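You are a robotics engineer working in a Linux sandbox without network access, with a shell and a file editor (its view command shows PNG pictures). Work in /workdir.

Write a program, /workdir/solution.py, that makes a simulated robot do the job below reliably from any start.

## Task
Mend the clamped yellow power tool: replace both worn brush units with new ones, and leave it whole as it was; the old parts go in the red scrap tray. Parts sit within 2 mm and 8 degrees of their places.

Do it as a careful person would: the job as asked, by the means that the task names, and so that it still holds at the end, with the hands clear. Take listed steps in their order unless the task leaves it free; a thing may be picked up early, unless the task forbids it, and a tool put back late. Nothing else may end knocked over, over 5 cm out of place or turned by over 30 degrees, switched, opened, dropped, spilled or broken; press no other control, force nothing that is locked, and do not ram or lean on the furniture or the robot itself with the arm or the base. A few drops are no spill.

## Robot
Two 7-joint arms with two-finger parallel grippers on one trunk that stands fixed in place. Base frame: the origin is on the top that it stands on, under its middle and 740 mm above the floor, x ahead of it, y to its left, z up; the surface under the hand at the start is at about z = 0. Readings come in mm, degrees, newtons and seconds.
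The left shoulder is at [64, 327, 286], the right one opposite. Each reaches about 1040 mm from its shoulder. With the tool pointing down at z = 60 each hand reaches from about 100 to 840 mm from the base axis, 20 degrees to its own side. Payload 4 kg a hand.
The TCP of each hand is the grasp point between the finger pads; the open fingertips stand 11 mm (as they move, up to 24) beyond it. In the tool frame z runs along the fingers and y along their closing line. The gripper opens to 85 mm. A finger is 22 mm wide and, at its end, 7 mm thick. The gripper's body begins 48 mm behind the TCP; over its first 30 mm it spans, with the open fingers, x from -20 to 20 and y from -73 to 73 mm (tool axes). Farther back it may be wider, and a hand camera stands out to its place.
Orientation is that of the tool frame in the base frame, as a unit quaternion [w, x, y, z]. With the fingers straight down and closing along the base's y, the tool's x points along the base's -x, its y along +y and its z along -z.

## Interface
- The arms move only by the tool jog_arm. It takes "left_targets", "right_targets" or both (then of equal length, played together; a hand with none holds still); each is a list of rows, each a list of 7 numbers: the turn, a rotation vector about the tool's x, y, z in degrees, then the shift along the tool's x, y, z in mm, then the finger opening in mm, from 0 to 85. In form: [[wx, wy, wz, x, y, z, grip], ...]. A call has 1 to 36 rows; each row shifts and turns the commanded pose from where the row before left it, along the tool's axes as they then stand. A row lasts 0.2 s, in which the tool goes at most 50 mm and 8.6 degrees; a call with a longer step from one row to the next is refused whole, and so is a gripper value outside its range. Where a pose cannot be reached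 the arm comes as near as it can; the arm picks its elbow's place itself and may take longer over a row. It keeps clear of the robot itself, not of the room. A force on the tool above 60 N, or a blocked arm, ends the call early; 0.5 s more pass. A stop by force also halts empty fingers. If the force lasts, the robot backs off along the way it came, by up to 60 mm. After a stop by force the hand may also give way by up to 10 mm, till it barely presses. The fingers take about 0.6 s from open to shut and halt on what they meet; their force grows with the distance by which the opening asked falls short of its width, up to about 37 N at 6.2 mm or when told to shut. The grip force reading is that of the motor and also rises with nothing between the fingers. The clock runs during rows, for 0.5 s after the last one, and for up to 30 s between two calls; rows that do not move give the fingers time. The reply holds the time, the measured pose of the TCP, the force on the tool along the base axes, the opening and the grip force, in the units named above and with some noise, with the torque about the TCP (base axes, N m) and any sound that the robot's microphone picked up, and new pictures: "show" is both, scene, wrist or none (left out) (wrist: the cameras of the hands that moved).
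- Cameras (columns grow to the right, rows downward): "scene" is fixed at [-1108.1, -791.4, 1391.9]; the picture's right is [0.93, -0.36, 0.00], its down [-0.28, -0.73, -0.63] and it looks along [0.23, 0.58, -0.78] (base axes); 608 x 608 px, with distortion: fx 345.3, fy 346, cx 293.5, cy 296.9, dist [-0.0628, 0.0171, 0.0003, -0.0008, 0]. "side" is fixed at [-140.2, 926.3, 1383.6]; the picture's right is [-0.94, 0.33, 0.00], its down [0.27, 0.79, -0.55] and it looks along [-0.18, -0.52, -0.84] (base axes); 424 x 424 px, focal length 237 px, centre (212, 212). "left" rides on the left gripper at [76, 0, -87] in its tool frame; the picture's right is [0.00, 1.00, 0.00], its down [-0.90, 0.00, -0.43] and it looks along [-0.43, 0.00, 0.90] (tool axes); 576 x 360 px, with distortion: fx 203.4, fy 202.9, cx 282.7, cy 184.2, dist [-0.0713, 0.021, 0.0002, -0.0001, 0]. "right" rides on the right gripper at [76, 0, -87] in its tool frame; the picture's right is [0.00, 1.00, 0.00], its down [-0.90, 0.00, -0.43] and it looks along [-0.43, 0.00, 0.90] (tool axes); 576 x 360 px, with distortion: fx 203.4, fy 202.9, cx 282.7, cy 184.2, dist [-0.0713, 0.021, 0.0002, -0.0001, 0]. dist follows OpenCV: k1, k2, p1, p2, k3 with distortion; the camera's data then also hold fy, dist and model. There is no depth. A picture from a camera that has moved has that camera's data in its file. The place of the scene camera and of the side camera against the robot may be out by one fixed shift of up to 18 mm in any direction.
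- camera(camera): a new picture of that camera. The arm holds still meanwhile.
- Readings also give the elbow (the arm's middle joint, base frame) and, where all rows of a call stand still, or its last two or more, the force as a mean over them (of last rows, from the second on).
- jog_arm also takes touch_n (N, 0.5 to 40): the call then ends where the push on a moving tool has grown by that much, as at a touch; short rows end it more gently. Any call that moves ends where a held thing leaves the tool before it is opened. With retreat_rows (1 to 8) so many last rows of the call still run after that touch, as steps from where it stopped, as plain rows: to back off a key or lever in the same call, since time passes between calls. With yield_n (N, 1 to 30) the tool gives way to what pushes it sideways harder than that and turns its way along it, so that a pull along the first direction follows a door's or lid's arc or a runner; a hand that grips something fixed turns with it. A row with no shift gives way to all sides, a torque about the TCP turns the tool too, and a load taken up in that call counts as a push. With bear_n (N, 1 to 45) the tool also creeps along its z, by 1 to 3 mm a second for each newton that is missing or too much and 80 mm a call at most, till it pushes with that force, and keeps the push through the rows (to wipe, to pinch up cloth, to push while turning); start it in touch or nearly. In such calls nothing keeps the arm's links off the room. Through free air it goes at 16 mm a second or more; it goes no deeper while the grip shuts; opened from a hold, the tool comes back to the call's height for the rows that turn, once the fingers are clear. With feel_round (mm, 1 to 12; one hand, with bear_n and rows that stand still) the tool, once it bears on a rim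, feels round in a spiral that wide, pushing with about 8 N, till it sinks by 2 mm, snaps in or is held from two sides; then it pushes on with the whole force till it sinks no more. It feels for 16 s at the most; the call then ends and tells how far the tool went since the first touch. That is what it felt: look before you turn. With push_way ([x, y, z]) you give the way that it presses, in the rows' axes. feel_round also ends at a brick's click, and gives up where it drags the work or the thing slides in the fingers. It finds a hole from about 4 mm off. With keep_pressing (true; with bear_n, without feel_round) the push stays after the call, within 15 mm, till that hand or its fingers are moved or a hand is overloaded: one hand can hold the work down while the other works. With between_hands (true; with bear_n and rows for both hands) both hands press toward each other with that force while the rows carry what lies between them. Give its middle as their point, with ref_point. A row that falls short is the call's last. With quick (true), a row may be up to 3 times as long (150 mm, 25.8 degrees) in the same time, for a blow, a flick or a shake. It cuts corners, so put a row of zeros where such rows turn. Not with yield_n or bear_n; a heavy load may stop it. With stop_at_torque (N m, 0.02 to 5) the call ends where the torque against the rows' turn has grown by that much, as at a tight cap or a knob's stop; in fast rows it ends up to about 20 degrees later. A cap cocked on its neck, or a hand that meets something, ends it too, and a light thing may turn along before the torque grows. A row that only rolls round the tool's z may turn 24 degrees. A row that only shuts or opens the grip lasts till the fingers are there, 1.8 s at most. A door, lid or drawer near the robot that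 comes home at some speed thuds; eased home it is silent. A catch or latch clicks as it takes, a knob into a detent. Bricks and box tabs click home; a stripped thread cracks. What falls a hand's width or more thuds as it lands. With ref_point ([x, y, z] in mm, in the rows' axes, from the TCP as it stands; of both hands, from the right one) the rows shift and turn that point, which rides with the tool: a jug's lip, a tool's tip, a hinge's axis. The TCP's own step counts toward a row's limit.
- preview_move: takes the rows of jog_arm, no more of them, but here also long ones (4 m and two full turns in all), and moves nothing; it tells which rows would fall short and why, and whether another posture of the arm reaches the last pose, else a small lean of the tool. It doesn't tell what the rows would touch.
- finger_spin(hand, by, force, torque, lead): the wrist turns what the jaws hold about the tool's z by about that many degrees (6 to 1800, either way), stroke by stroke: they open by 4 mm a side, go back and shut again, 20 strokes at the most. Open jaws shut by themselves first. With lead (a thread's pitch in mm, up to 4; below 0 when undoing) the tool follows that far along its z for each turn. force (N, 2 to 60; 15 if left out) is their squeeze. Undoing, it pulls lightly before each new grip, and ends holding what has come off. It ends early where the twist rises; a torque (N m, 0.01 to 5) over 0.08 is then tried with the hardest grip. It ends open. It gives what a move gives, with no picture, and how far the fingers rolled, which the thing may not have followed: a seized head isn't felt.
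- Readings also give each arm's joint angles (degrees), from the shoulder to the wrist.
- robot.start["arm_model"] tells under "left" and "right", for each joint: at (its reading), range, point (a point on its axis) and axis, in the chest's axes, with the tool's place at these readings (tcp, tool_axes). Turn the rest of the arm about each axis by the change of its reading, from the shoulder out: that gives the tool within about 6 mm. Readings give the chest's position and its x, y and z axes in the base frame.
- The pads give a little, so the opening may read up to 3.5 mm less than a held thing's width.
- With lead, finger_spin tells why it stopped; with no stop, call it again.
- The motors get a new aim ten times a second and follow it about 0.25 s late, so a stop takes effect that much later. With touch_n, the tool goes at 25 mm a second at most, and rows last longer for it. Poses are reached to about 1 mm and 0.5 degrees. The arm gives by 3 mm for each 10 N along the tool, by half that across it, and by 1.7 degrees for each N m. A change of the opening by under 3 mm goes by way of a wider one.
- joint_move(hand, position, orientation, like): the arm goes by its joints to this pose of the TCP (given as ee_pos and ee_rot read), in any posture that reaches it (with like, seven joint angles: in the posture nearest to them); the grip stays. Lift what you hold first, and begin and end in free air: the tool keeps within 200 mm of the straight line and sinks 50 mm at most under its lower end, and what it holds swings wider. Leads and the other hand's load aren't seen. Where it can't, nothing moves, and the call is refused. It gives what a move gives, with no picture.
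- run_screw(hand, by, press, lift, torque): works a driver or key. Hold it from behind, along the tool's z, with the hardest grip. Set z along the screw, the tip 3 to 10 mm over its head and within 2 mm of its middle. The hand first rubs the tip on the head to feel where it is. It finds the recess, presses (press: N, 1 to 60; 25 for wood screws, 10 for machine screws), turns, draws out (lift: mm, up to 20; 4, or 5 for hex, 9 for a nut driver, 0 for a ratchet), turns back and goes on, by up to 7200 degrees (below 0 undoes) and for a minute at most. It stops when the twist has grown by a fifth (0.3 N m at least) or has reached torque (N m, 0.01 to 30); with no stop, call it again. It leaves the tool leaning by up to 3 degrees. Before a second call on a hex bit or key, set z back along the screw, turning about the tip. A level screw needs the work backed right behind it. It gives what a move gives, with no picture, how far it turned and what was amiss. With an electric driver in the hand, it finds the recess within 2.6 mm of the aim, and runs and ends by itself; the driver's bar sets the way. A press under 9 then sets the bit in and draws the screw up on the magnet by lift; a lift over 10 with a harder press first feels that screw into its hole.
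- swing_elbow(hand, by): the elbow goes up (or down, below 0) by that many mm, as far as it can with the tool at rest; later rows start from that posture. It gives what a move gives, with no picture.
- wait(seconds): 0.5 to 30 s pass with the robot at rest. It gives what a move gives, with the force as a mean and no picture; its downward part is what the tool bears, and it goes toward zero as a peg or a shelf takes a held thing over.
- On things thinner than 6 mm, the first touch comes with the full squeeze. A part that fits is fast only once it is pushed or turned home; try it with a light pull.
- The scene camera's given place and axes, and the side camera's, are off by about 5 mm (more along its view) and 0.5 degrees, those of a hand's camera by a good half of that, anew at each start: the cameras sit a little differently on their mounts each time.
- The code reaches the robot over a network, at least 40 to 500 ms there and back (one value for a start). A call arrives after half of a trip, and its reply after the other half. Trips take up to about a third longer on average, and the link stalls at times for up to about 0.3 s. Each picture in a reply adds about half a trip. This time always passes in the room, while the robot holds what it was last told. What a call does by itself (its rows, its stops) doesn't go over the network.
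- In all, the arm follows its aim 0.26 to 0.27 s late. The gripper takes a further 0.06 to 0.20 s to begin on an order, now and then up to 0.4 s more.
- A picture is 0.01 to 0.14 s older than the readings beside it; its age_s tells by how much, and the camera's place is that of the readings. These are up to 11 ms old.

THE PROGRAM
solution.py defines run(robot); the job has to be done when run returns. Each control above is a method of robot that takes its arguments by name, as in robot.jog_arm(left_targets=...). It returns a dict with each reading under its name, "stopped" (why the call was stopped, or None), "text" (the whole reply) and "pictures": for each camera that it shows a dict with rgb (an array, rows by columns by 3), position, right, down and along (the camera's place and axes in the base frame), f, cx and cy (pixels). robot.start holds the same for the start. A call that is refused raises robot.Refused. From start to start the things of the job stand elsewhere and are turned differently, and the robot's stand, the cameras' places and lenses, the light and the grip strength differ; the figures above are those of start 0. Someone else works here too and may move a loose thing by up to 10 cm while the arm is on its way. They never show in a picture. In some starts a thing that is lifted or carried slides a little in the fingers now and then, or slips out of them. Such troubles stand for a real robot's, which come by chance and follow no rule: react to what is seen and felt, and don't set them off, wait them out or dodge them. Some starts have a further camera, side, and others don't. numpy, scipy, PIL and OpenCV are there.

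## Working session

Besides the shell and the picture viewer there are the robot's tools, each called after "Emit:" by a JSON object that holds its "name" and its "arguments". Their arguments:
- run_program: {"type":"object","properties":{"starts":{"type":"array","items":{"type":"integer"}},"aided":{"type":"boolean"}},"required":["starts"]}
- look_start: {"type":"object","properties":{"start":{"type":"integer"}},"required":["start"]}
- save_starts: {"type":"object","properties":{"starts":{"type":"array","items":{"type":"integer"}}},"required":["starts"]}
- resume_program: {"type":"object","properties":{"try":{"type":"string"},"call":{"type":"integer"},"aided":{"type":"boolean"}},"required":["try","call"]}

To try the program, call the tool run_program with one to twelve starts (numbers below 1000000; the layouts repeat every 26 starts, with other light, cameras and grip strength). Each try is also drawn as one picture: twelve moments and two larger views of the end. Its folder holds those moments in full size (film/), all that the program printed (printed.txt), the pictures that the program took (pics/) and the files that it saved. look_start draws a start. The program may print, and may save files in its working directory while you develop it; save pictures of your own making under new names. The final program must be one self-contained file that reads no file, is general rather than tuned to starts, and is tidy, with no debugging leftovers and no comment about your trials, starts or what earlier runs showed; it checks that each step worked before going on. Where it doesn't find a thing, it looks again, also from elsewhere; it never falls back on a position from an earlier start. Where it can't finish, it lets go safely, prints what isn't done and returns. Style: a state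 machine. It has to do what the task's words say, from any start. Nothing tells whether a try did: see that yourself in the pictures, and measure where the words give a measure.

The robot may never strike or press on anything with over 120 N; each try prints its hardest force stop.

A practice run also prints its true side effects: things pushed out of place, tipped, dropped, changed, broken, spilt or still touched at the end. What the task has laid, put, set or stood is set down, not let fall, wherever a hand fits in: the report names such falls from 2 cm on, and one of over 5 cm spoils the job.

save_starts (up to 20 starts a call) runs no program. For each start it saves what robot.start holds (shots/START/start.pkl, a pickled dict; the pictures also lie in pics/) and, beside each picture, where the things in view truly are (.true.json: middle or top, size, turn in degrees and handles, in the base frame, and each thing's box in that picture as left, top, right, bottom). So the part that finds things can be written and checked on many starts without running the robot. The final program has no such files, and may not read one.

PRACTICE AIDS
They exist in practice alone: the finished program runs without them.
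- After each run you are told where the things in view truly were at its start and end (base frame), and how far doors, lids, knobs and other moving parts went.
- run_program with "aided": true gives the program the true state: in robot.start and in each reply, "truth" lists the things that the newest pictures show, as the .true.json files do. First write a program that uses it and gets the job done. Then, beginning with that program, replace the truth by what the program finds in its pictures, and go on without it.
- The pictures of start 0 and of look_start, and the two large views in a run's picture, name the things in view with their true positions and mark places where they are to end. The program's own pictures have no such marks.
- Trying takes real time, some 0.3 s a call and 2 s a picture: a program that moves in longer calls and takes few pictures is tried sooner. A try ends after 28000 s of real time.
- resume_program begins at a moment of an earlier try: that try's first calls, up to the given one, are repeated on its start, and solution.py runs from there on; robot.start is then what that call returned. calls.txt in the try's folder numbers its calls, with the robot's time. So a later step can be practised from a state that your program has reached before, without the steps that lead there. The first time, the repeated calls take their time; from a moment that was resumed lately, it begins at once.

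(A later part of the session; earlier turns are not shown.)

```bash
cd /workdir; wc -l src/*.py; cat src/a_base.py src/b_vision.py
```

```text
  164 src/a_base.py
  271 src/b_vision.py
  145 src/c_arm.py
  254 src/d_skills.py
  297 src/e_job.py
 1131 total
"""Replaces both brush units of the clamped angle grinder, with the right arm and the camera on it.

Lengths are in mm and angles in degrees; a pose is a 4 x 4 matrix in the base frame unless said otherwise.
"""
import collections
import contextlib
import functools
import itertools

import cv2
import numpy as np
from numpy.linalg import inv, norm
from scipy.optimize import least_squares
from scipy.spatial.transform import Rotation, Slerp
from scipy.special import ndtr


# ---------------------------------------------------------------- geometry

def vec(*values):
    return np.array(values, float)


def unit(v):
    return v / norm(v, axis=-1, keepdims=True)


def turn(*degrees):
    return Rotation.from_rotvec(degrees, degrees=True).as_matrix()


def rotvec(R):
    return Rotation.from_matrix(R[:3, :3]).as_rotvec(degrees=True)


def pose(place=(0, 0, 0), R=np.eye(3)):
    T = np.eye(4)
    T[:3, :3], T[:3, 3] = R, place
    return T


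def apply(T, points):
    return np.asarray(points, float) @ T[:3, :3].T + T[:3, 3]


def raised(T, by):
    return pose((0, 0, by)) @ T


def gap(a, b):
    """The distance and the angle between two poses."""
    return norm(a[:3, 3] - b[:3, 3]), norm(rotvec(inv(a) @ b))


def grid(xs, ys, z):
    return np.stack(np.meshgrid(xs, ys, [z], indexing='ij'), -1)[:, :, 0].astype(float)


def slant(T):
    """By how much a tool points away from straight down."""
    return np.degrees(np.arccos(np.clip(-T[2, 2], -1, 1)))


class Shape:
    """A thing made of boxes, each given by its low and its high corner in the thing's own frame."""

    def __init__(self, *boxes):
        self.boxes = [(vec(*low), vec(*high)) for low, high in boxes]
        self.corners = np.array([corner for box in self.boxes for corner in itertools.product(*zip(*box))])
        self.middle = (self.corners.min(0) + self.corners.max(0)) / 2

    def resting(self, R, spot):
        """The pose in which it rests on a spot when turned by R."""
        middle = R @ self.middle
        return pose(spot - (middle[0], middle[1], (self.corners @ R[2]).min()), R)

    def spot(self, T):
        """The spot that it rests on in the pose T."""
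        return np.r_[apply(T, self.middle)[:2], apply(T, self.corners)[:, 2].min()]

    def distance(self, points):
        return np.min([norm(points - np.clip(points, low, high), axis=-1) for low, high in self.boxes], 0)

    def faces(self, eye):
        """The faces seen from a place in the thing's frame, box by box from the back to the front."""
        def order(a, b):
            (low_a, high_a), (low_b, high_b) = self.boxes[a], self.boxes[b]
            k = int(np.argmax(np.r_[low_b - high_a, low_a - high_b]))
            return np.sign(high_a[k] - eye[k] if k < 3 else eye[k - 3] - high_b[k - 3])

        layers = []
        for index in sorted(range(len(self.boxes)), key=functools.cmp_to_key(order)):
            low, high = self.boxes[index]
            quads = []
            for axis in range(3):
                u, v = (axis + 1) % 3, (axis + 2) % 3
                if not low[axis] <= eye[axis] <= high[axis] and min((high - low)[[u, v]]) > 0.1:
                    quad = np.tile(np.clip(eye, low, high), (4, 1))
                    quad[:, u], quad[:, v] = (low[u], high[u], high[u], low[u]), (low[v], low[v], high[v], high[v])
                    quads.append(quad if eye[axis] < low[axis] else quad[::-1])
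            if quads:
                layers.append((index, np.array(quads)))
        return layers

    def paint(self, view, T, pixels, blur, layers=None):
        """How much of each pixel each face fills, the box that each face belongs to, and whether it lies level."""
        layers = layers or self.faces(apply(inv(T), view.eye))
        faces = apply(T, np.concatenate([quads for _, quads in layers]))
        corners = view.project(faces)
        along = unit(np.roll(corners, -1, 1) - corners + 1e-9)
        inward = np.stack([-along[..., 1], along[..., 0]], -1)
        inside = ndtr((inward @ pixels.T - (inward * corners).sum(-1)[..., None]) / blur)
        fill = np.clip(inside[:, :2] + inside[:, 2:] - 1, 0, 1).prod(1)
        first = 0
        for _, quads in layers:
            fill[:first] *= np.clip(1 - fill[first:first + len(quads)].sum(0), 0, 1)
            first += len(quads)
        return fill.T, [index for index, quads in layers for _ in quads], np.ptp(faces[..., 2], axis=1) < 1


class Kind(Shape):
    """A thing to look for. Each part is a box, its colour, and the colours that it may show where it faces up."""

    def __init__(self, name, *parts):
        super().__init__(*[part[:2] for part in parts])
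        self.name = name
        self.colours = vec(*[part[2] for part in parts])
        self.lit = vec(*itertools.product(*[part[3:] or part[2:] for part in parts]))


# ---------------------------------------------------------------- the things of the job

WOOD, RED, BRASS = (150, 125, 88), (160, 32, 36), (130, 98, 34)
GREY, SOOT, BLACK = (95, 92, 86), (58, 54, 50), (38, 38, 38)

# A brush unit's origin is on top of it, over the middle of its body; x points to the carbon.
NEW = Kind('new brush unit',
           ((-6, -7.8, -24.5), (6, 7.8, -8), GREY, GREY, (215, 210, 198)),
           ((-2.3, -7.8, -8), (6, 7.8, -0.01), BRASS, (225, 180, 70)),
           ((-2.3, -7.8, -0.01), (6, 7.8, 0), BRASS, (160, 122, 42), (235, 195, 85), (255, 250, 200)),
           ((6, -3, -8), (6.01, 3, -1.2), BLACK),
           ((6, -3.9, -18.2), (8.7, 3.9, -10.9), BLACK))
WORN = Kind('worn brush unit', ((-6, -7.8, -24.5), (6, 7.8, -8), SOOT), ((-2.3, -7.8, -8), (6, 7.8, 0), SOOT))
TRAY = Kind('scrap tray', ((-55, -42.5, -22), (55, 42.5, 0), RED))
TRAY_FLOOR = 4

# The cover's origin is the middle of its top; x follows the arrow on its label, to the grinder's head.
COVER = Kind('tail cover',
             ((-44.5, -27, -26.3), (44.5, 27, -0.03), (205, 145, 30)),
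             ((-21, -11, -0.03), (29, 11, -0.02), (65, 82, 80)),
             ((-18, -9, -0.02), (14, 9, -0.01), (165, 168, 155)),
             ((17, -4, -0.02), (24, 4, -0.01), (235, 230, 210)))
LABEL = Shape(((-21, -11, -0.01), (29, 11, 0)))
COVER_CROWN = 2.4           # a fingertip meets the cover this far below the label's level
TAIL_LEVEL = 56             # height over the bench of the rim that the cover sits on

# The grinder (board, body, clamp, disc) and its two seated brush units, in the frame of its shut cover.
GRINDER = Shape(((-46, -54, -83), (250, 54, -67)), ((-50, -36, -67), (245, 36, 6)),
                ((75, -50, -67), (100, 50, -22)), ((145, -64, 6), (275, 64, 32)))
POCKETS = [pose((11.3, -18.5, -11.4), turn(0, 0, 90)), pose((11.3, 18.5, -11.4), turn(0, 0, -90))]

UPRIGHT = [np.eye(3)]
ANY_SIDE = UPRIGHT + [turn(90, 0, 0), turn(-90, 0, 0), turn(0, 90, 0), turn(0, -90, 0), turn(180, 0, 0)]


# ---------------------------------------------------------------- vision

class View:
    """A picture of the hand's camera, placed by the hand's pose and the camera's pose on the hand."""

    def __init__(self, picture, hand, mount):
        self.rgb, self.hand = picture['rgb'], hand
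        self.K = vec((picture['f'], 0, picture['cx'] - 0.5),
                     (0, picture.get('fy', picture['f']), picture['cy'] - 0.5), (0, 0, 1))
        self.dist = vec(*picture.get('dist', np.zeros(5)))
        self.gain = np.clip(np.median(self.rgb[:len(self.rgb) // 2, :, 2]) / WOOD[2], 0.7, 2.5)
        self.remount(mount)

    def remount(self, mount):
        T = self.hand @ mount
        self.R, self.eye = T[:3, :3], T[:3, 3]

    def exposed(self, colours):
        return np.minimum(self.gain * np.asarray(colours), 255)

    def project(self, points):
        q = (np.asarray(points, float) - self.eye) @ self.R
        x, y = np.moveaxis(np.clip(q[..., :2] / np.maximum(q[..., 2:], 1e-3), -3, 3), -1, 0)
        k1, k2, p1, p2, k3 = self.dist
        r = x * x + y * y
        s = 1 + r * (k1 + r * (k2 + r * k3))
        x, y = x * s + 2 * p1 * x * y + p2 * (r + 2 * x * x), y * s + 2 * p2 * x * y + p1 * (r + 2 * y * y)
        return np.stack([x, y], -1) * self.K.diagonal()[:2] + self.K[:2, 2]

    def bearings(self, pixels):
        flat = cv2.undistortPointsIter(np.asarray(pixels, float).reshape(-1, 1, 2), self.K, self.dist, None, None,
                                       (cv2.TERM_CRITERIA_COUNT, 20, 0)).reshape(-1, 2)
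        return unit(np.c_[flat, np.ones(len(flat))])

    def on_level(self, pixel, z):
        ray = self.R @ self.bearings(pixel)[0]
        return self.eye + ray * (z - self.eye[2]) / min(ray[2], -1e-3)

    def sample(self, points):
        """The colours at a grid of points; black where they are out of sight."""
        uv = self.project(points).astype(np.float32)
        return cv2.remap(self.rgb, uv[..., 0], uv[..., 1], cv2.INTER_CUBIC)

    def colour(self, T, xs, ys):
        """The median colour of a patch of the plane z = 0 of the pose T."""
        return np.median(self.sample(apply(T, grid(np.linspace(*xs, 7), np.linspace(*ys, 7), 0))), (0, 1))


def matched(views):
    """For each two views that overlap: both of them, and the bearings in each of the features that they share."""
    sift = cv2.SIFT_create(contrastThreshold=0.015, enable_precise_upscale=True)
    found = []
    for view in views:
        keys, descriptors = sift.detectAndCompute(cv2.cvtColor(view.rgb, cv2.COLOR_RGB2GRAY), None)
        if len(keys) > 1:
            found.append((view, view.bearings([key.pt for key in keys]), descriptors))
    pairs = []
    for (a, rays_a, of_a), (b, rays_b, of_b) in itertools.combinations(found, 2):
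        good = [m for m, rival in cv2.BFMatcher().knnMatch(of_a, of_b, k=2) if m.distance < 0.7 * rival.distance]
        rays_a, rays_b = rays_a[[m.queryIdx for m in good]], rays_b[[m.trainIdx for m in good]]
        off_hand = norm(rays_a - rays_b, axis=1) > 0.02
        if off_hand.sum() >= 5 and norm(a.eye - b.eye) > 25:
            pairs.append((a, b, rays_a[off_hand], rays_b[off_hand]))
    return pairs


def calibrate(views, mount):
    """The camera's pose on the hand that makes the views agree, and how many matched features bear it out."""
    pairs = matched(views)
    if not pairs:
        return mount, 0

    def misses(x):
        """By how many pixels each pair of matched rays fails to meet."""
        for view in views:
            view.remount(mount @ pose(x[:3], turn(*x[3:])))
        out = []
        for a, b, rays_a, rays_b in pairs:
            rays_a, rays_b = rays_a @ a.R.T, rays_b @ b.R.T
            across_a, across_b = np.cross(b.eye - a.eye, rays_a), np.cross(b.eye - a.eye, rays_b)
            out.append(a.K[0, 0] * (across_a * rays_b).sum(1) / np.sqrt((across_a ** 2 + across_b ** 2).sum(1)))
        return np.concatenate(out)

    x = np.zeros(6)
    for scale in (3., 0.7, 0.2):
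        x = least_squares(misses, x, loss='cauchy', f_scale=scale).x
    return mount @ pose(x[:3], turn(*x[3:])), int((np.abs(misses(x)) < 0.5).sum())


def tones(rgb):
    """Brightness, yellowness and redness on a log scale, so that the light only adds a constant."""
    return (np.log(rgb + 12.) @ vec((0.2, 0.5, 1), (0.2, 0.5, -1), (0.2, -1, 0))).astype(np.float32)


def distinct(hits, kind):
    """Of (likeness, pose) pairs that lie on one another, the best one; the best of all comes first."""
    kept = []
    for likeness, T in sorted(hits, key=lambda hit: -hit[0]):
        if all(norm(kind.spot(T) - kind.spot(other)) > 0.6 * norm(np.ptp(kind.corners, axis=0)) for _, other in kept):
            kept.append((likeness, T))
    return kept


def match(view, kind, stances, spot, reach, least, yaw_step=15):
    """The resting poses within reach of a spot whose drawing is at least so much like the picture."""
    play = np.abs(view.project(spot + reach * vec((1, 0, 0), (0, 1, 0))) - view.project(spot)).max(0)
    span = np.ptp(view.project(spot + kind.corners), axis=0).max()
    step = int(np.clip(span / 20, 1, 8))
    border = max(2.5, 11 * view.K[0, 0] / norm(spot - view.eye) / step)
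    height, width = np.array(view.rgb.shape[:2]) // step
    scene = tones(cv2.resize(view.rgb[:height * step, :width * step], (width, height), interpolation=cv2.INTER_AREA))
    ground = view.exposed(WOOD)
    hits = []
    for stance, yaw in itertools.product(stances, range(0, 360, yaw_step)):
        T = kind.resting(turn(0, 0, yaw) @ stance, spot)
        corners = view.project(apply(T, kind.corners)) / step
        low, high = np.floor(corners.min(0) - border).astype(int), np.ceil(corners.max(0) + border).astype(int)
        start = np.maximum(low - play / step, 0).astype(int)
        stop = np.minimum(high + play / step, (width, height)).astype(int)
        if (stop - start < high - low).any():
            continue
        pixels = np.mgrid[low[1]:high[1], low[0]:high[0]][::-1].reshape(2, -1).T * step + (step - 1) / 2
        fill, owner, level = kind.paint(view, T, pixels, 0.4 + 0.5 * step)
        colours = view.exposed(np.where(level[:, None], kind.lit[:, owner], kind.colours[owner]))
        drawings = tones(fill @ (colours - ground) + ground).reshape(-1, *(high - low)[::-1], 3)
        window = scene[start[1]:stop[1], start[0]:stop[0]]
        likeness = np.max([cv2.matchTemplate(window, drawing, cv2.TM_CCOEFF_NORMED) for drawing in drawings], 0)
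        middle = apply(T, kind.middle)
        while likeness.max() >= least:
            _, best, _, at = cv2.minMaxLoc(likeness)
            seen = view.on_level(view.project(middle) + (start + at - low) * step, middle[2])
            hits.append((best, pose(seen - middle) @ T))
            cv2.circle(likeness, at, int(0.6 * span / step) + 1, -1, -1)
    return distinct(hits, kind)


def scan(view, kind, stances, level, least):
    """Like match, over all of a level that the view shows beyond the fingers."""
    height, width = view.rgb.shape[:2]
    hits = []
    for pixel in itertools.product(np.linspace(0.07, 0.93, 9) * width, np.linspace(0.09, 0.55, 4) * height):
        spot = view.on_level(pixel, level)
        far = norm(spot - view.eye)
        if far < 1.7 * (view.eye[2] - level):
            hits += match(view, kind, stances, spot, 0.19 * far, least, yaw_step=30)
    return distinct(hits, kind)


def changes(before, now, kind):
    """The spots of about a kind's size in which two views from one place show the bench differently."""
    cell = 2
    spots = grid(np.arange(-120, 520, cell), np.arange(-620, 480, cell), 6)
    unlike = norm(cv2.GaussianBlur(tones(now.sample(spots)) - tones(before.sample(spots)), None, 1.2), axis=-1)
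    _, _, stats, middles = cv2.connectedComponentsWithStats(
        cv2.morphologyEx(np.uint8(unlike > 0.18), cv2.MORPH_OPEN, np.ones((3, 3), np.uint8)))
    sizes = stats[:, cv2.CC_STAT_AREA] * cell ** 2 / np.prod(np.sort(np.ptp(kind.corners, axis=0))[1:])
    return [vec(*spots[0, 0, :2] + cell * middle[::-1], 0) for middle in middles[(0.2 < sizes) & (sizes < 4)]]


class Patch:
    """The pixels of a view on a thing and a margin round it, taken as flat faces before a smooth ground."""

    def __init__(self, view, shape, T, margin, mix):
        self.view, self.shape = view, shape
        self.layers = shape.faces(apply(inv(T), view.eye))
        corners = view.project(apply(T, shape.corners))
        size = view.rgb.shape[1::-1]
        low = np.clip(corners.min(0) - margin - 2, 0, size).astype(int)
        high = np.clip(corners.max(0) + margin + 3, 0, size).astype(int)
        pixels = np.mgrid[low[0]:high[0], low[1]:high[1]].reshape(2, -1).T
        filled = shape.paint(view, T, pixels, abs(margin), self.layers)[0].sum(1)
        self.pixels = pixels[filled > (0.16 if margin > 0 else 0.84)]
        self.values = view.rgb[self.pixels[:, 1], self.pixels[:, 0]] @ mix
        self.ramp = np.c_[np.ones(len(self.pixels)), (self.pixels - corners.mean(0)) / 20]

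    def misfit(self, T, blur):
        """What the best colours leave unexplained; faces of one box are kept alike."""
        fill, owner, _ = self.shape.paint(self.view, T, self.pixels, blur, self.layers)
        A = np.c_[fill @ np.eye(len(self.shape.boxes))[owner], (1 - fill.sum(1))[:, None] * self.ramp, fill]
        ridge = np.r_[np.full(A.shape[1] - len(owner), 1e-3), np.full(len(owner), 2.)]
        return (A @ np.linalg.solve(A.T @ A + np.diag(ridge), A.T @ self.values) - self.values).ravel()

    def contrast(self):
        return (self.values - self.ramp @ np.linalg.lstsq(self.ramp, self.values, rcond=None)[0]).ravel()


def fit(views, shape, T, play, margin=3., mix=np.eye(3) - 0.6 * np.outer(WOOD, WOOD) / np.dot(WOOD, WOOD)):
    """Refines a pose and tells what share of the pictures' contrast it explains.

    play is the error to expect along and about each of the thing's axes, 0 where there is none. mix turns rgb
    into the channels to compare; by default it plays down the shadows on the bench.
    """
    free = np.flatnonzero(play)

    def placed(x):
        change = np.zeros(6)
        change[free] = x[:-1]
        return T @ pose(change[:3], turn(*change[3:]))

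    def misfit(x):
        return np.concatenate([patch.misfit(placed(x), x[-1]) for patch in patches] + [12 * x[:-1] / vec(*play)[free]])

    x = np.r_[np.zeros(len(free)), 1.]
    bounds = np.r_[np.full(len(free), -25), 0.45], np.r_[np.full(len(free), 25), 2.]
    for _ in range(3):
        patches = [Patch(view, shape, placed(x), margin, mix) for view in views]
        patches = [patch for patch in patches if len(patch.pixels) > 30]
        if not patches:
            return T, 0.
        x = least_squares(misfit, x, bounds=bounds, loss='soft_l1', f_scale=8., ftol=1e-4, max_nfev=20).x
    return placed(x), 1 - (misfit(x) ** 2).sum() / (1 + sum((patch.contrast() ** 2).sum() for patch in patches))


def refine(views, kind, T, play):
    """Like fit; of the cover, the label's edges give the place and its arrow which way it points."""
    def arrow(T):
        return sum(view.colour(T, (18, 21), (-3, 3))[1] - view.colour(T, (24, 27), (side * 6, side * 8))[1]
                   for view in views for side in (1, -1))

    if kind is not COVER:
        return fit(views, kind, T, play)
    T, explained = fit(views, LABEL, T, play, margin=5., mix=vec((1,), (0,), (-1,)))
    return max(T, T @ pose(2 * LABEL.middle * (1, 0, 0), turn(0, 0, 180)), key=arrow), explained


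class Bench:
    """What views from high above tell of the bench ahead of the robot's feet."""

    CELL = 3
    SPOTS = grid(np.arange(150, 660, CELL), np.arange(-660, 660, CELL), 0)

    def __init__(self, views, home):
        bare = known = False
        for view in views:
            shades = tones(view.sample(self.SPOTS))
            unlike = np.abs(shades - np.median(shades[:70, 100:-100], (0, 1)))
            bare |= (unlike < (0.3, 0.17, 0.24)).all(-1)
            known |= (unlike < (0.55, 0.12, 0.2)).all(-1)
            for share in np.linspace(0, 0.27, 8):
                known |= GRINDER.distance(apply(inv(home), self.SPOTS + share * (view.eye - self.SPOTS))) < 8
        areas = cv2.connectedComponents(np.uint8(self.depth(known) > 12))[1]
        open_bench = self.depth((areas == 0) | ~np.isin(areas, areas[0])) < 14
        open_bench[0] = True
        large = self.depth(self.depth(~open_bench) < 45) < 55
        self.height = np.minimum(4 * self.depth(large), 290)        # how tall the large things on it may be
        self.room = self.depth(np.pad(bare, 1))[1:-1, 1:-1]         # the width of bare wood round each spot

    def depth(self, mask):
        return self.CELL * cv2.distanceTransform(mask.astype(np.uint8), cv2.DIST_L2, 5)

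    def clearance(self, points):
        """How far points keep above the large things."""
        cells = ((points - self.SPOTS[0, 0])[..., :2] // self.CELL).astype(int)
        height = self.height[tuple(np.clip(cells, 0, np.subtract(self.height.shape, 1)).T)] * (cells[..., 0] >= 0)
        return np.where(height > 0, points[..., 2] - height, np.inf).min()


def content(view, home, pocket):
    """What a pocket shows: a brass cap brighter than the housing, a grey one, or the yellow housing in shadow."""
    cap, housing = view.colour(home @ pocket, (-0.5, 4.2), (-5, 5)), view.colour(home, (50, 62), (-10, 10))
    if cap[1] > 0.85 * housing[1]:
        return 'new'
    return 'worn' if cap[0] < 1.9 * cap[2] else 'empty'


def soot(view, tray):
    """The square millimetres of the scrap tray that look dark and not red."""
    cells = apply(tray, grid(np.arange(-50, 51), np.arange(-38, 39), -10))
    red, green, _ = np.moveaxis(view.sample(cells).astype(float), -1, 0)
    return cells[(red < 0.6 * np.median(red)) & (red < 1.8 * green)]
```

```bash
cd /workdir; cat src/c_arm.py src/d_skills.py
```

```text
# ---------------------------------------------------------------- the arm

DOWN = np.diag([-1., 1., -1.])          # the tool's axes with the fingers down, closing along the base's y
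ON_TOP = np.diag([1., -1., -1.])        # the axes of a thing held from above, in the tool's frame
FINGERTIP = 24.1                        # how far the shut fingers reach beyond the TCP
POSTS = vec((64, -327), (0, 0), (64, 327))      # where the arms and the trunk stand
SHOULDER = vec(64, -334, 286)
FOLDED = 255                            # the wrist, 310 behind the TCP, can come no nearer to the shoulder
WRIST = [(45 * np.cos(a), 45 * np.sin(a), z) for a in np.arange(8) * np.pi / 4 for z in (-90, -140, -190)]
HAND = np.r_[grid((-20, 20), np.linspace(-73, 73, 7), -48).reshape(-1, 3), WRIST,
             Shape(((58, -22, -105), (94, 22, -75))).corners]


class Trouble(Exception):
    """A step did not work out."""


class OutOfReach(Trouble):
    """The arm has no way to a pose."""


class NotFound(Trouble):
    """A thing was not seen from anywhere."""


class Slipped(Trouble):
    """What was held has left the fingers."""

    def __init__(self, kind):
        super().__init__(f'the {kind.name} has left the fingers')
        self.kind = kind


class Arm:
    """The right arm. aim is the pose that it was last told, pose the one that it reads."""

    def __init__(self, robot):
        self.robot = robot
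        self.read(robot.start)
        self.aim, self.grip = self.pose, 85.
        self.load = self.held = self.width = None       # the kind in the fingers, its pose in the tool, its width
        picture = robot.start['pictures']['right']
        u, _, v = np.linalg.svd(vec(picture['right'], picture['down'], picture['along']).T)
        self.mount = inv(self.pose) @ pose(picture['position'], u @ v)

    def read(self, reply):
        self.pose = pose(reply['right_ee_pos'], Rotation.from_quat(np.roll(reply['right_ee_rot'], -1)).as_matrix())
        self.opening, self.squeeze = reply['right_opening'], reply['right_grasp_force']

    def look(self):
        return View(self.robot.camera(camera='right')['pictures']['right'], self.pose, self.mount)

    def rows(self, way):
        steps = [inv(a) @ b for a, b in zip([self.aim, *way], way)]
        return [[*rotvec(step).tolist(), *step[:3, 3].tolist(), float(self.grip)] for step in steps]

    def preview(self, way):
        return self.robot.preview_move(right_targets=self.rows(way))['text']

    def jog(self, way, **options):
        """Makes one call and tells whether it was stopped."""
        reply = self.robot.jog_arm(right_targets=self.rows(way), **options)
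        self.read(reply)
        miss = inv(way[-1]) @ self.pose
        if reply['stopped'] or np.greater(gap(way[-1], self.pose), (3.5, 2.)).any():
            self.aim = self.pose
        elif way[-1] is not self.aim:
            self.aim = way[-1] @ pose(0.25 * miss[:3, 3], turn(*0.25 * rotvec(miss)))
        if self.load and (self.squeeze < 6 or self.opening < self.width - 5):
            lost, self.load = self.load, None
            raise Slipped(lost)
        return bool(reply['stopped'])

    def paced(self, way, pace):
        """Poses along a way, one for each row: at most pace apart, and ever closer towards the end."""
        way = np.array([self.aim, *way])
        lengths = [max(np.multiply(gap(a, b), (1, pace / 8))) + 1e-3 for a, b in zip(way, way[1:])]
        marks = np.cumsum([0] + lengths)
        sizes = []
        while sum(sizes) < marks[-1]:
            sizes.append(min(pace, 1.5 * 1.8 ** len(sizes)))
        at = np.minimum(np.cumsum(sizes[::-1]) / sum(sizes), 1) * marks[-1]
        places = np.transpose([np.interp(at, marks, way[:, k, 3]) for k in range(3)])
        return list(map(pose, places, Slerp(marks, Rotation.from_matrix(way[:, :3, :3]))(at).as_matrix()))

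    def follow(self, way, pace, **options):
        """Goes along a way, in as many calls as it takes, and tells whether it was stopped."""
        poses = self.paced(way, pace)
        return any(self.jog(poses[first:first + 36], **options) for first in range(0, len(poses), 36))

    def move(self, *way, pace=35):
        """Goes along a way through free air; if it is held up, it goes back."""
        if all(max(gap(self.aim, T)) < 0.7 for T in way):
            return
        way = [self.aim, *way]
        if self.follow(way[1:], pace) or np.greater(gap(way[-1], self.pose), (8, 4)).any():
            passed = max(1, np.argmin([sum(gap(T, self.pose)) for T in way]))
            self.follow(way[:passed][::-1], pace / 2)
            raise OutOfReach('the arm was held up on its way')

    def touch(self, goal, force, pace=4):
        """Goes towards a pose until it meets that force; tells how far short of the pose it ends."""
        way = unit(goal[:3, 3] - self.aim[:3, 3])
        self.follow([goal], pace, touch_n=force)
        return (goal - self.pose)[:3, 3] @ way

    def descend(self, goal):
        """Goes straight up or down to a pose, feeling its way at the heights where things stand."""
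        wary = min(self.aim[2, 3], 130) - goal[2, 3]
        self.move(raised(goal, wary) if wary > 3 else goal)
        if wary > 3 and self.touch(goal, 8, pace=5) > 3:
            self.move(raised(goal, wary), pace=12)
            raise OutOfReach('the hand met something on its way down')

    def feel_round(self):
        self.jog([self.aim] * 4, bear_n=10, feel_round=4)
        self.aim = self.pose

    def back_off(self, by, pace=12):
        self.move(self.aim @ pose((0, 0, -by)), pace=pace)

    def set_fingers(self, opening):
        self.load = None
        if opening != self.grip:
            self.grip = opening
            self.jog([self.aim] * 3)

    def grasp(self, kind, held, narrowest, widest):
        """Shuts the fingers and tells whether they hold a thing of that width; if not, they open again."""
        before = self.grip
        self.set_fingers(max(narrowest - 8, 2))
        self.jog([self.aim] * 2)
        if self.squeeze > 8 and narrowest < self.opening < widest:
            self.load, self.held, self.width = kind, held, self.opening
        else:
            self.set_fingers(before)
        return self.load is not None

    def outline(self):
        """Points on the hand and on what it holds, in the tool's frame."""
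        half = self.opening / 2 + 8
        fingers = Shape(((-11, -half, -25), (11, half, FINGERTIP))).corners
        return np.vstack([HAND, fingers] + ([apply(self.held, self.load.corners)] if self.load else []))


# ---------------------------------------------------------------- grips

# tool is the tool's pose in the thing's frame, held the thing's pose in the tool once the pads have squared it.
Grip = collections.namedtuple('Grip', 'tool held narrowest widest')

COVER_GRIP = pose((0, 0, -4.4), ON_TOP)
UNIT_GRIP = pose((2.5, 0, 16), ON_TOP)


def cover_grips(T):
    tools = [inv(COVER_GRIP) @ pose(R=turn(0, pitch, 0)) for pitch in (0, 12, -12)]
    return [Grip(tool, inv(tool), 53, 62) for tool in tools if slant(T @ tool) < 30]


def unit_grips(T):
    """Ways to take a brush unit from the bench, those that are fit for seating it first."""
    grips = []
    for pitch, side, roll in itertools.product((0, 45, -45, 90, -90, 135, -135), (0, 180, 90, -90),
                                               (0, 10, -10, 18, -18, 25, -25)):
        tip, narrowest = ((-2.5, 0, -8.1), 13) if pitch == side == 0 else ((0, 0, -14), 10)
        square, tool = [pose(tip, turn(0, 0, side) @ turn(0, pitch, 0) @ turn(angle, 0, 0) @ ON_TOP)
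                        @ pose((0, 0, -FINGERTIP)) for angle in (0, roll)]
        if slant(T @ tool) < 50 and abs((T @ square)[2, 1]) < 0.3:
            headroom = apply(T @ tool, grid((-11, 11), (-20, 20), FINGERTIP))[..., 2].min() - NEW.spot(T)[2]
            back = pose((0, 0, max(0, 1.5 - headroom) / (T @ tool)[2, 2]))
            grips.append(Grip(tool @ back, inv(square @ back), narrowest, 19))
    return grips


def scrap_grips(T):
    return sorted(unit_grips(T), key=lambda grip: round(slant(T @ grip.tool)))


def pocket_grips():
    """A seated unit is taken by its cap, with the camera over either side of it."""
    return [Grip(tool, inv(tool), 13, 19) for tool in (inv(UNIT_GRIP) @ pose(R=turn(0, 0, yaw)) for yaw in (0, 180))]


def leanings(T, angles):
    """A pose leant about its origin by these angles, first the ways that take the wrist off the robot's body."""
    def room(leant):
        return norm(apply(leant, (0, 0, -150))[:2] - POSTS, axis=1).min()

    for angle in angles:
        axes = np.arange(8 if angle else 1) * np.pi / 4
        turns = [turn(angle * np.cos(axis), angle * np.sin(axis), 0) for axis in axes]
        yield from sorted((pose(T[:3, 3], R @ T[:3, :3]) for R in turns), key=room, reverse=True)[:4]


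def turnings(start, goal, shares):
    """Ways to turn the tool: its z takes the shortest arc, and it rolls either way round, evenly, late or early."""
    tilt = unit(np.cross(start[:, 2], goal[:, 2]) + 1e-9) * np.degrees(np.arccos(min(start[:, 2] @ goal[:, 2], 1)))
    roll = rotvec(start.T @ turn(*-tilt) @ goal)[2]
    ways = list(itertools.product((shares, 2 * shares - 1, 2 * shares), (roll, roll - 360 * np.sign(roll))))
    for timing, angle in ways if abs(roll) > 45 else ways[:1]:
        yield [turn(*share * tilt) @ start @ turn(0, 0, part * angle) for share, part in zip(shares, timing.clip(0, 1))]


# ---------------------------------------------------------------- skills

# Pairs of poses to search from: high over the bench, and looking back at what stands by the robot's feet.
HIGH_LOOKOUTS = [[pose((x, y + shift, 330), DOWN) for shift in (40, -40)]
                 for x, y in ((230, -20), (420, -20), (250, -330), (250, 220))]
BACK_LOOKOUT = [pose((115, y, 215), turn(roll, 15, 0) @ ON_TOP) for y, roll in ((-10, 10), (75, 0))]


class Skills:
    """Getting about, finding things, taking and leaving them."""

    def __init__(self, robot):
        self.arm = Arm(robot)
        self.home = None                                        # the shut cover's pose, which places the grinder
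        self.bench = None
        self.places = {COVER: [], NEW: [], WORN: [], TRAY: []}  # the spots where each kind was last seen
        self.misses = []                                        # the spots that did not turn out as they looked
        self.trail = []                                         # the poses that the hand has looked from

    def clearance(self, points):
        """How near points come to the grinder and to the large things on the bench."""
        if self.home is None:
            return np.inf
        return min(GRINDER.distance(apply(inv(self.home), points)).min(), self.bench.clearance(points))

    def fits(self, T):
        """Whether a pose leaves room for the hand and for the elbow."""
        return (self.clearance(apply(T, self.arm.outline())) > 4 and apply(T, HAND)[:, 2].min() > 12
                and norm(apply(T, (0, 0, -310)) - SHOULDER) > FOLDED)

    def missed(self, spot, within):
        return sum(norm(miss[:2] - spot[:2]) < within for miss in self.misses)

    def routes(self, goal):
        """Ways from above the hand to above a pose, in front of the trunk, each one level and then staying low."""
        start, outline = self.arm.aim, self.arm.outline()
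        shares = np.linspace(0, 1, 17)
        places = np.outer(1 - shares, start[:2, 3]) + np.outer(shares, goal[:2, 3])
        radius = min(*norm(places[[0, -1]], axis=1), 170)
        places[1:-1, 0] = np.maximum(places[1:-1, 0], np.sqrt(np.maximum(radius ** 2 - places[1:-1, 1] ** 2, 0)))
        apart = norm(places - places[:, None], axis=-1)
        for turns in turnings(start[:3, :3], goal[:3, :3], shares):
            way = [pose((*place, 0), R) for place, R in zip(places, turns)]
            lowest = max(min(start[2, 3], goal[2, 3]), 110 if np.greater(gap(way[0], way[-1]), (80, 45)).any() else 0)
            floors = [next(level for level in itertools.count(lowest, 6)
                           if self.clearance(apply(raised(T, level), outline)) >= 12) for T in way]
            high, low = max(start[2, 3], goal[2, 3], *floors), (floors - np.maximum(apart - 15, 0)).max(1)
            yield [raised(T, high) for T in way]
            if low.min() < high - 15:
                yield list(map(raised, way, low))

    def go(self, goals, above=0., opening=None):
        """Goes to so far above the first of these poses that is in reach, and tells which that is."""
        arm = self.arm
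        for index, goal in enumerate(goals):
            stop = raised(goal, above)
            for way in self.routes(stop):
                verdict = arm.preview([*way, stop, goal])
                if 'no clear posture' in verdict:
                    break
                if 'every row is in reach' in verdict:
                    arm.move(way[0])
                    if opening is not None:
                        arm.set_fingers(opening)
                    arm.move(*way[1:])
                    arm.descend(stop)
                    return index
        raise OutOfReach('the place is out of reach')

    def look_from(self, goals):
        self.go(goals)
        self.trail.append(self.arm.aim)
        return self.arm.look()

    def look_at(self, spot, far):
        """A view of a spot, from that far off or else from further."""
        return self.look_from(filter(self.fits, (
            T @ pose((-35, 0, -far - more)) for more, yaw in itertools.product((0, 40, 80), (0, -90))
            for T in leanings(pose(spot, turn(0, 0, yaw) @ DOWN), (0, 22)))))

    def views_from(self, poses):
        """A view from each of the poses that is in reach."""
        views = []
        for T in poses:
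            with contextlib.suppress(OutOfReach):
                views.append(self.look_from([T]))
        return views

    def credible(self, view, kind, hits, least):
        """The hits that are neither hidden by something nor scrapped already, marked down for misses near them."""
        kept = []
        for likeness, T in hits:
            middle = apply(T, kind.middle)
            sight_line = np.linspace(middle, middle + 70 * (view.eye - middle) / (view.eye - middle)[2], 15)
            hidden = middle[2] < TAIL_LEVEL and self.clearance(sight_line) <= 0
            scrapped = kind is WORN and any(norm(middle - spot) < 50 for spot in self.places[TRAY][:1])
            likeness -= 0.1 * self.missed(middle, 15)
            if likeness >= least and not hidden and not scrapped:
                kept.append((likeness, T))
        return distinct(kept, kind)

    def suggested(self, views, kind, stances):
        """The spots where these far views seem to show a kind, first those that they agree on best."""
        def support(spot):
            return sum(likeness - 0.5 for likeness, T in hits if norm(kind.spot(T) - spot) < 12)

        hits = [hit for view in views for hit in self.credible(view, kind, scan(view, kind, stances, 0, 0.5), 0.5)]
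        spots = sorted((kind.spot(T) for _, T in distinct(hits, kind)), key=support, reverse=True)
        return [spot for spot in spots[:3] if support(spot) > 0.07]

    def leads(self, kind, stances):
        """Spots to look at: where a kind was last seen, then wherever wider views suggest."""
        while self.places[kind]:
            yield self.places[kind][0]
            with contextlib.suppress(OutOfReach):
                yield from self.suggested([self.look_at(self.places[kind].pop(0), 220)], kind, stances)
        for lookout in sorted([BACK_LOOKOUT] + HIGH_LOOKOUTS, key=lambda poses: gap(poses[0], self.arm.aim)[0]):
            yield from self.suggested(self.views_from(lookout), kind, stances)

    def locate(self, kind, stances):
        """A close view of a kind, and the poses that it shows it in."""
        least = 0.6
        for spot in self.leads(kind, stances):
            with contextlib.suppress(OutOfReach):
                view = self.look_at(spot, 95)
                hits = (self.credible(view, kind, match(view, kind, stances, spot, 60, least), least)
                        or self.credible(view, kind, scan(view, kind, stances, spot[2], least), least))
                if hits:
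                    self.places[kind] = ([kind.spot(T) for _, T in hits]
                                         + [old for old in self.places[kind] if norm(old - spot) > 60])
                    return view, [T for _, T in hits]
        raise NotFound(f'no {kind.name} is to be seen')

    def examine(self, kind, stances, T, earlier):
        """The exact pose of a thing right under the hand, from a new view and an earlier one."""
        view = self.arm.look()
        for _, seen in match(view, kind, stances, kind.spot(T), 14, 0.55, yaw_step=10)[:1]:
            seen, explained = refine([earlier, view], kind, seen, (3, 3, 3, *8 * abs(seen[2, :3]).round()))
            if explained > 0.55:
                return seen
        self.misses.append(kind.spot(T))
        raise Trouble(f'the {kind.name} is not where it was seen')

    def take(self, kind, stances, grips_for, opening, hover):
        """Finds a loose thing, grasps it and lifts it off its ground."""
        arm = self.arm
        view, found = self.locate(kind, stances)
        for _ in range(3):
            options = [(T, grip) for grips in itertools.zip_longest(*map(grips_for, found))
                       for T, grip in zip(found, grips) if grip and (kind is COVER or self.fits(T @ grip.tool))]
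            seen, grip = options[self.go([T @ grip.tool for T, grip in options], hover, opening)]
            found = [T := self.examine(kind, stances, seen, view)]
            if gap(T, seen)[1] < 20:
                break
        else:
            raise Trouble(f'the views disagree on how the {kind.name} lies')
        self.reach_for(kind, T, grip, hover)
        upward = abs(T[2, :3]).round()
        there, explained = refine([arm.look()], kind, T, (*2 - 2 * upward, *4 * upward))
        if explained < 0.4 or gap(there, T)[0] > 4:
            raise Trouble(f'the {kind.name} is not between the fingers')
        self.seize(kind, T, grip)
        self.places[kind] = [spot for spot in self.places[kind] if norm(spot - kind.spot(T)) > 20]
        arm.move(raised(arm.aim, 14), pace=4)

    def reach_for(self, kind, T, grip, hover):
        self.arm.move(raised(T @ grip.tool, hover), pace=8)
        if self.arm.touch(T @ grip.tool, 4) > 3:
            raise Trouble(f'the fingers met something on their way to the {kind.name}')

    def seize(self, kind, T, grip):
        """Shuts the fingers on a thing in the pose T, which centres it between them."""
        off = (inv(self.arm.pose) @ T - inv(grip.tool))[:3, 3] * (1, 0, 1)
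        if not self.arm.grasp(kind, pose(off) @ grip.held, grip.narrowest, grip.widest):
            self.misses.append(kind.spot(T))
            raise Trouble(f'the fingers did not get hold of the {kind.name}')

    def set_down(self, goals):
        """Lowers what is held until it touches, at the first of these poses that is in reach; gives its spot."""
        arm = self.arm
        goal = goals[self.go(goals, 22)]
        if not 1.5 < arm.touch(raised(goal, -10), 3, pace=3) < 20:
            self.misses.append(goal[:3, 3])
            raise Trouble(f'the {arm.load.name} did not meet the ground where it should')
        spot = arm.load.spot(goal @ arm.held)
        arm.set_fingers(min(arm.width + 16, 85))
        arm.back_off(30)
        return spot

    def press(self, goals, force):
        """Presses with shut fingers at the first of these poses in reach; tells how far above it they stop."""
        goal = goals[self.go(goals, 10, opening=0)]
        proud = self.arm.touch(raised(goal, -5), force, pace=1.5) - 5
        self.arm.back_off(12)
        return proud
```

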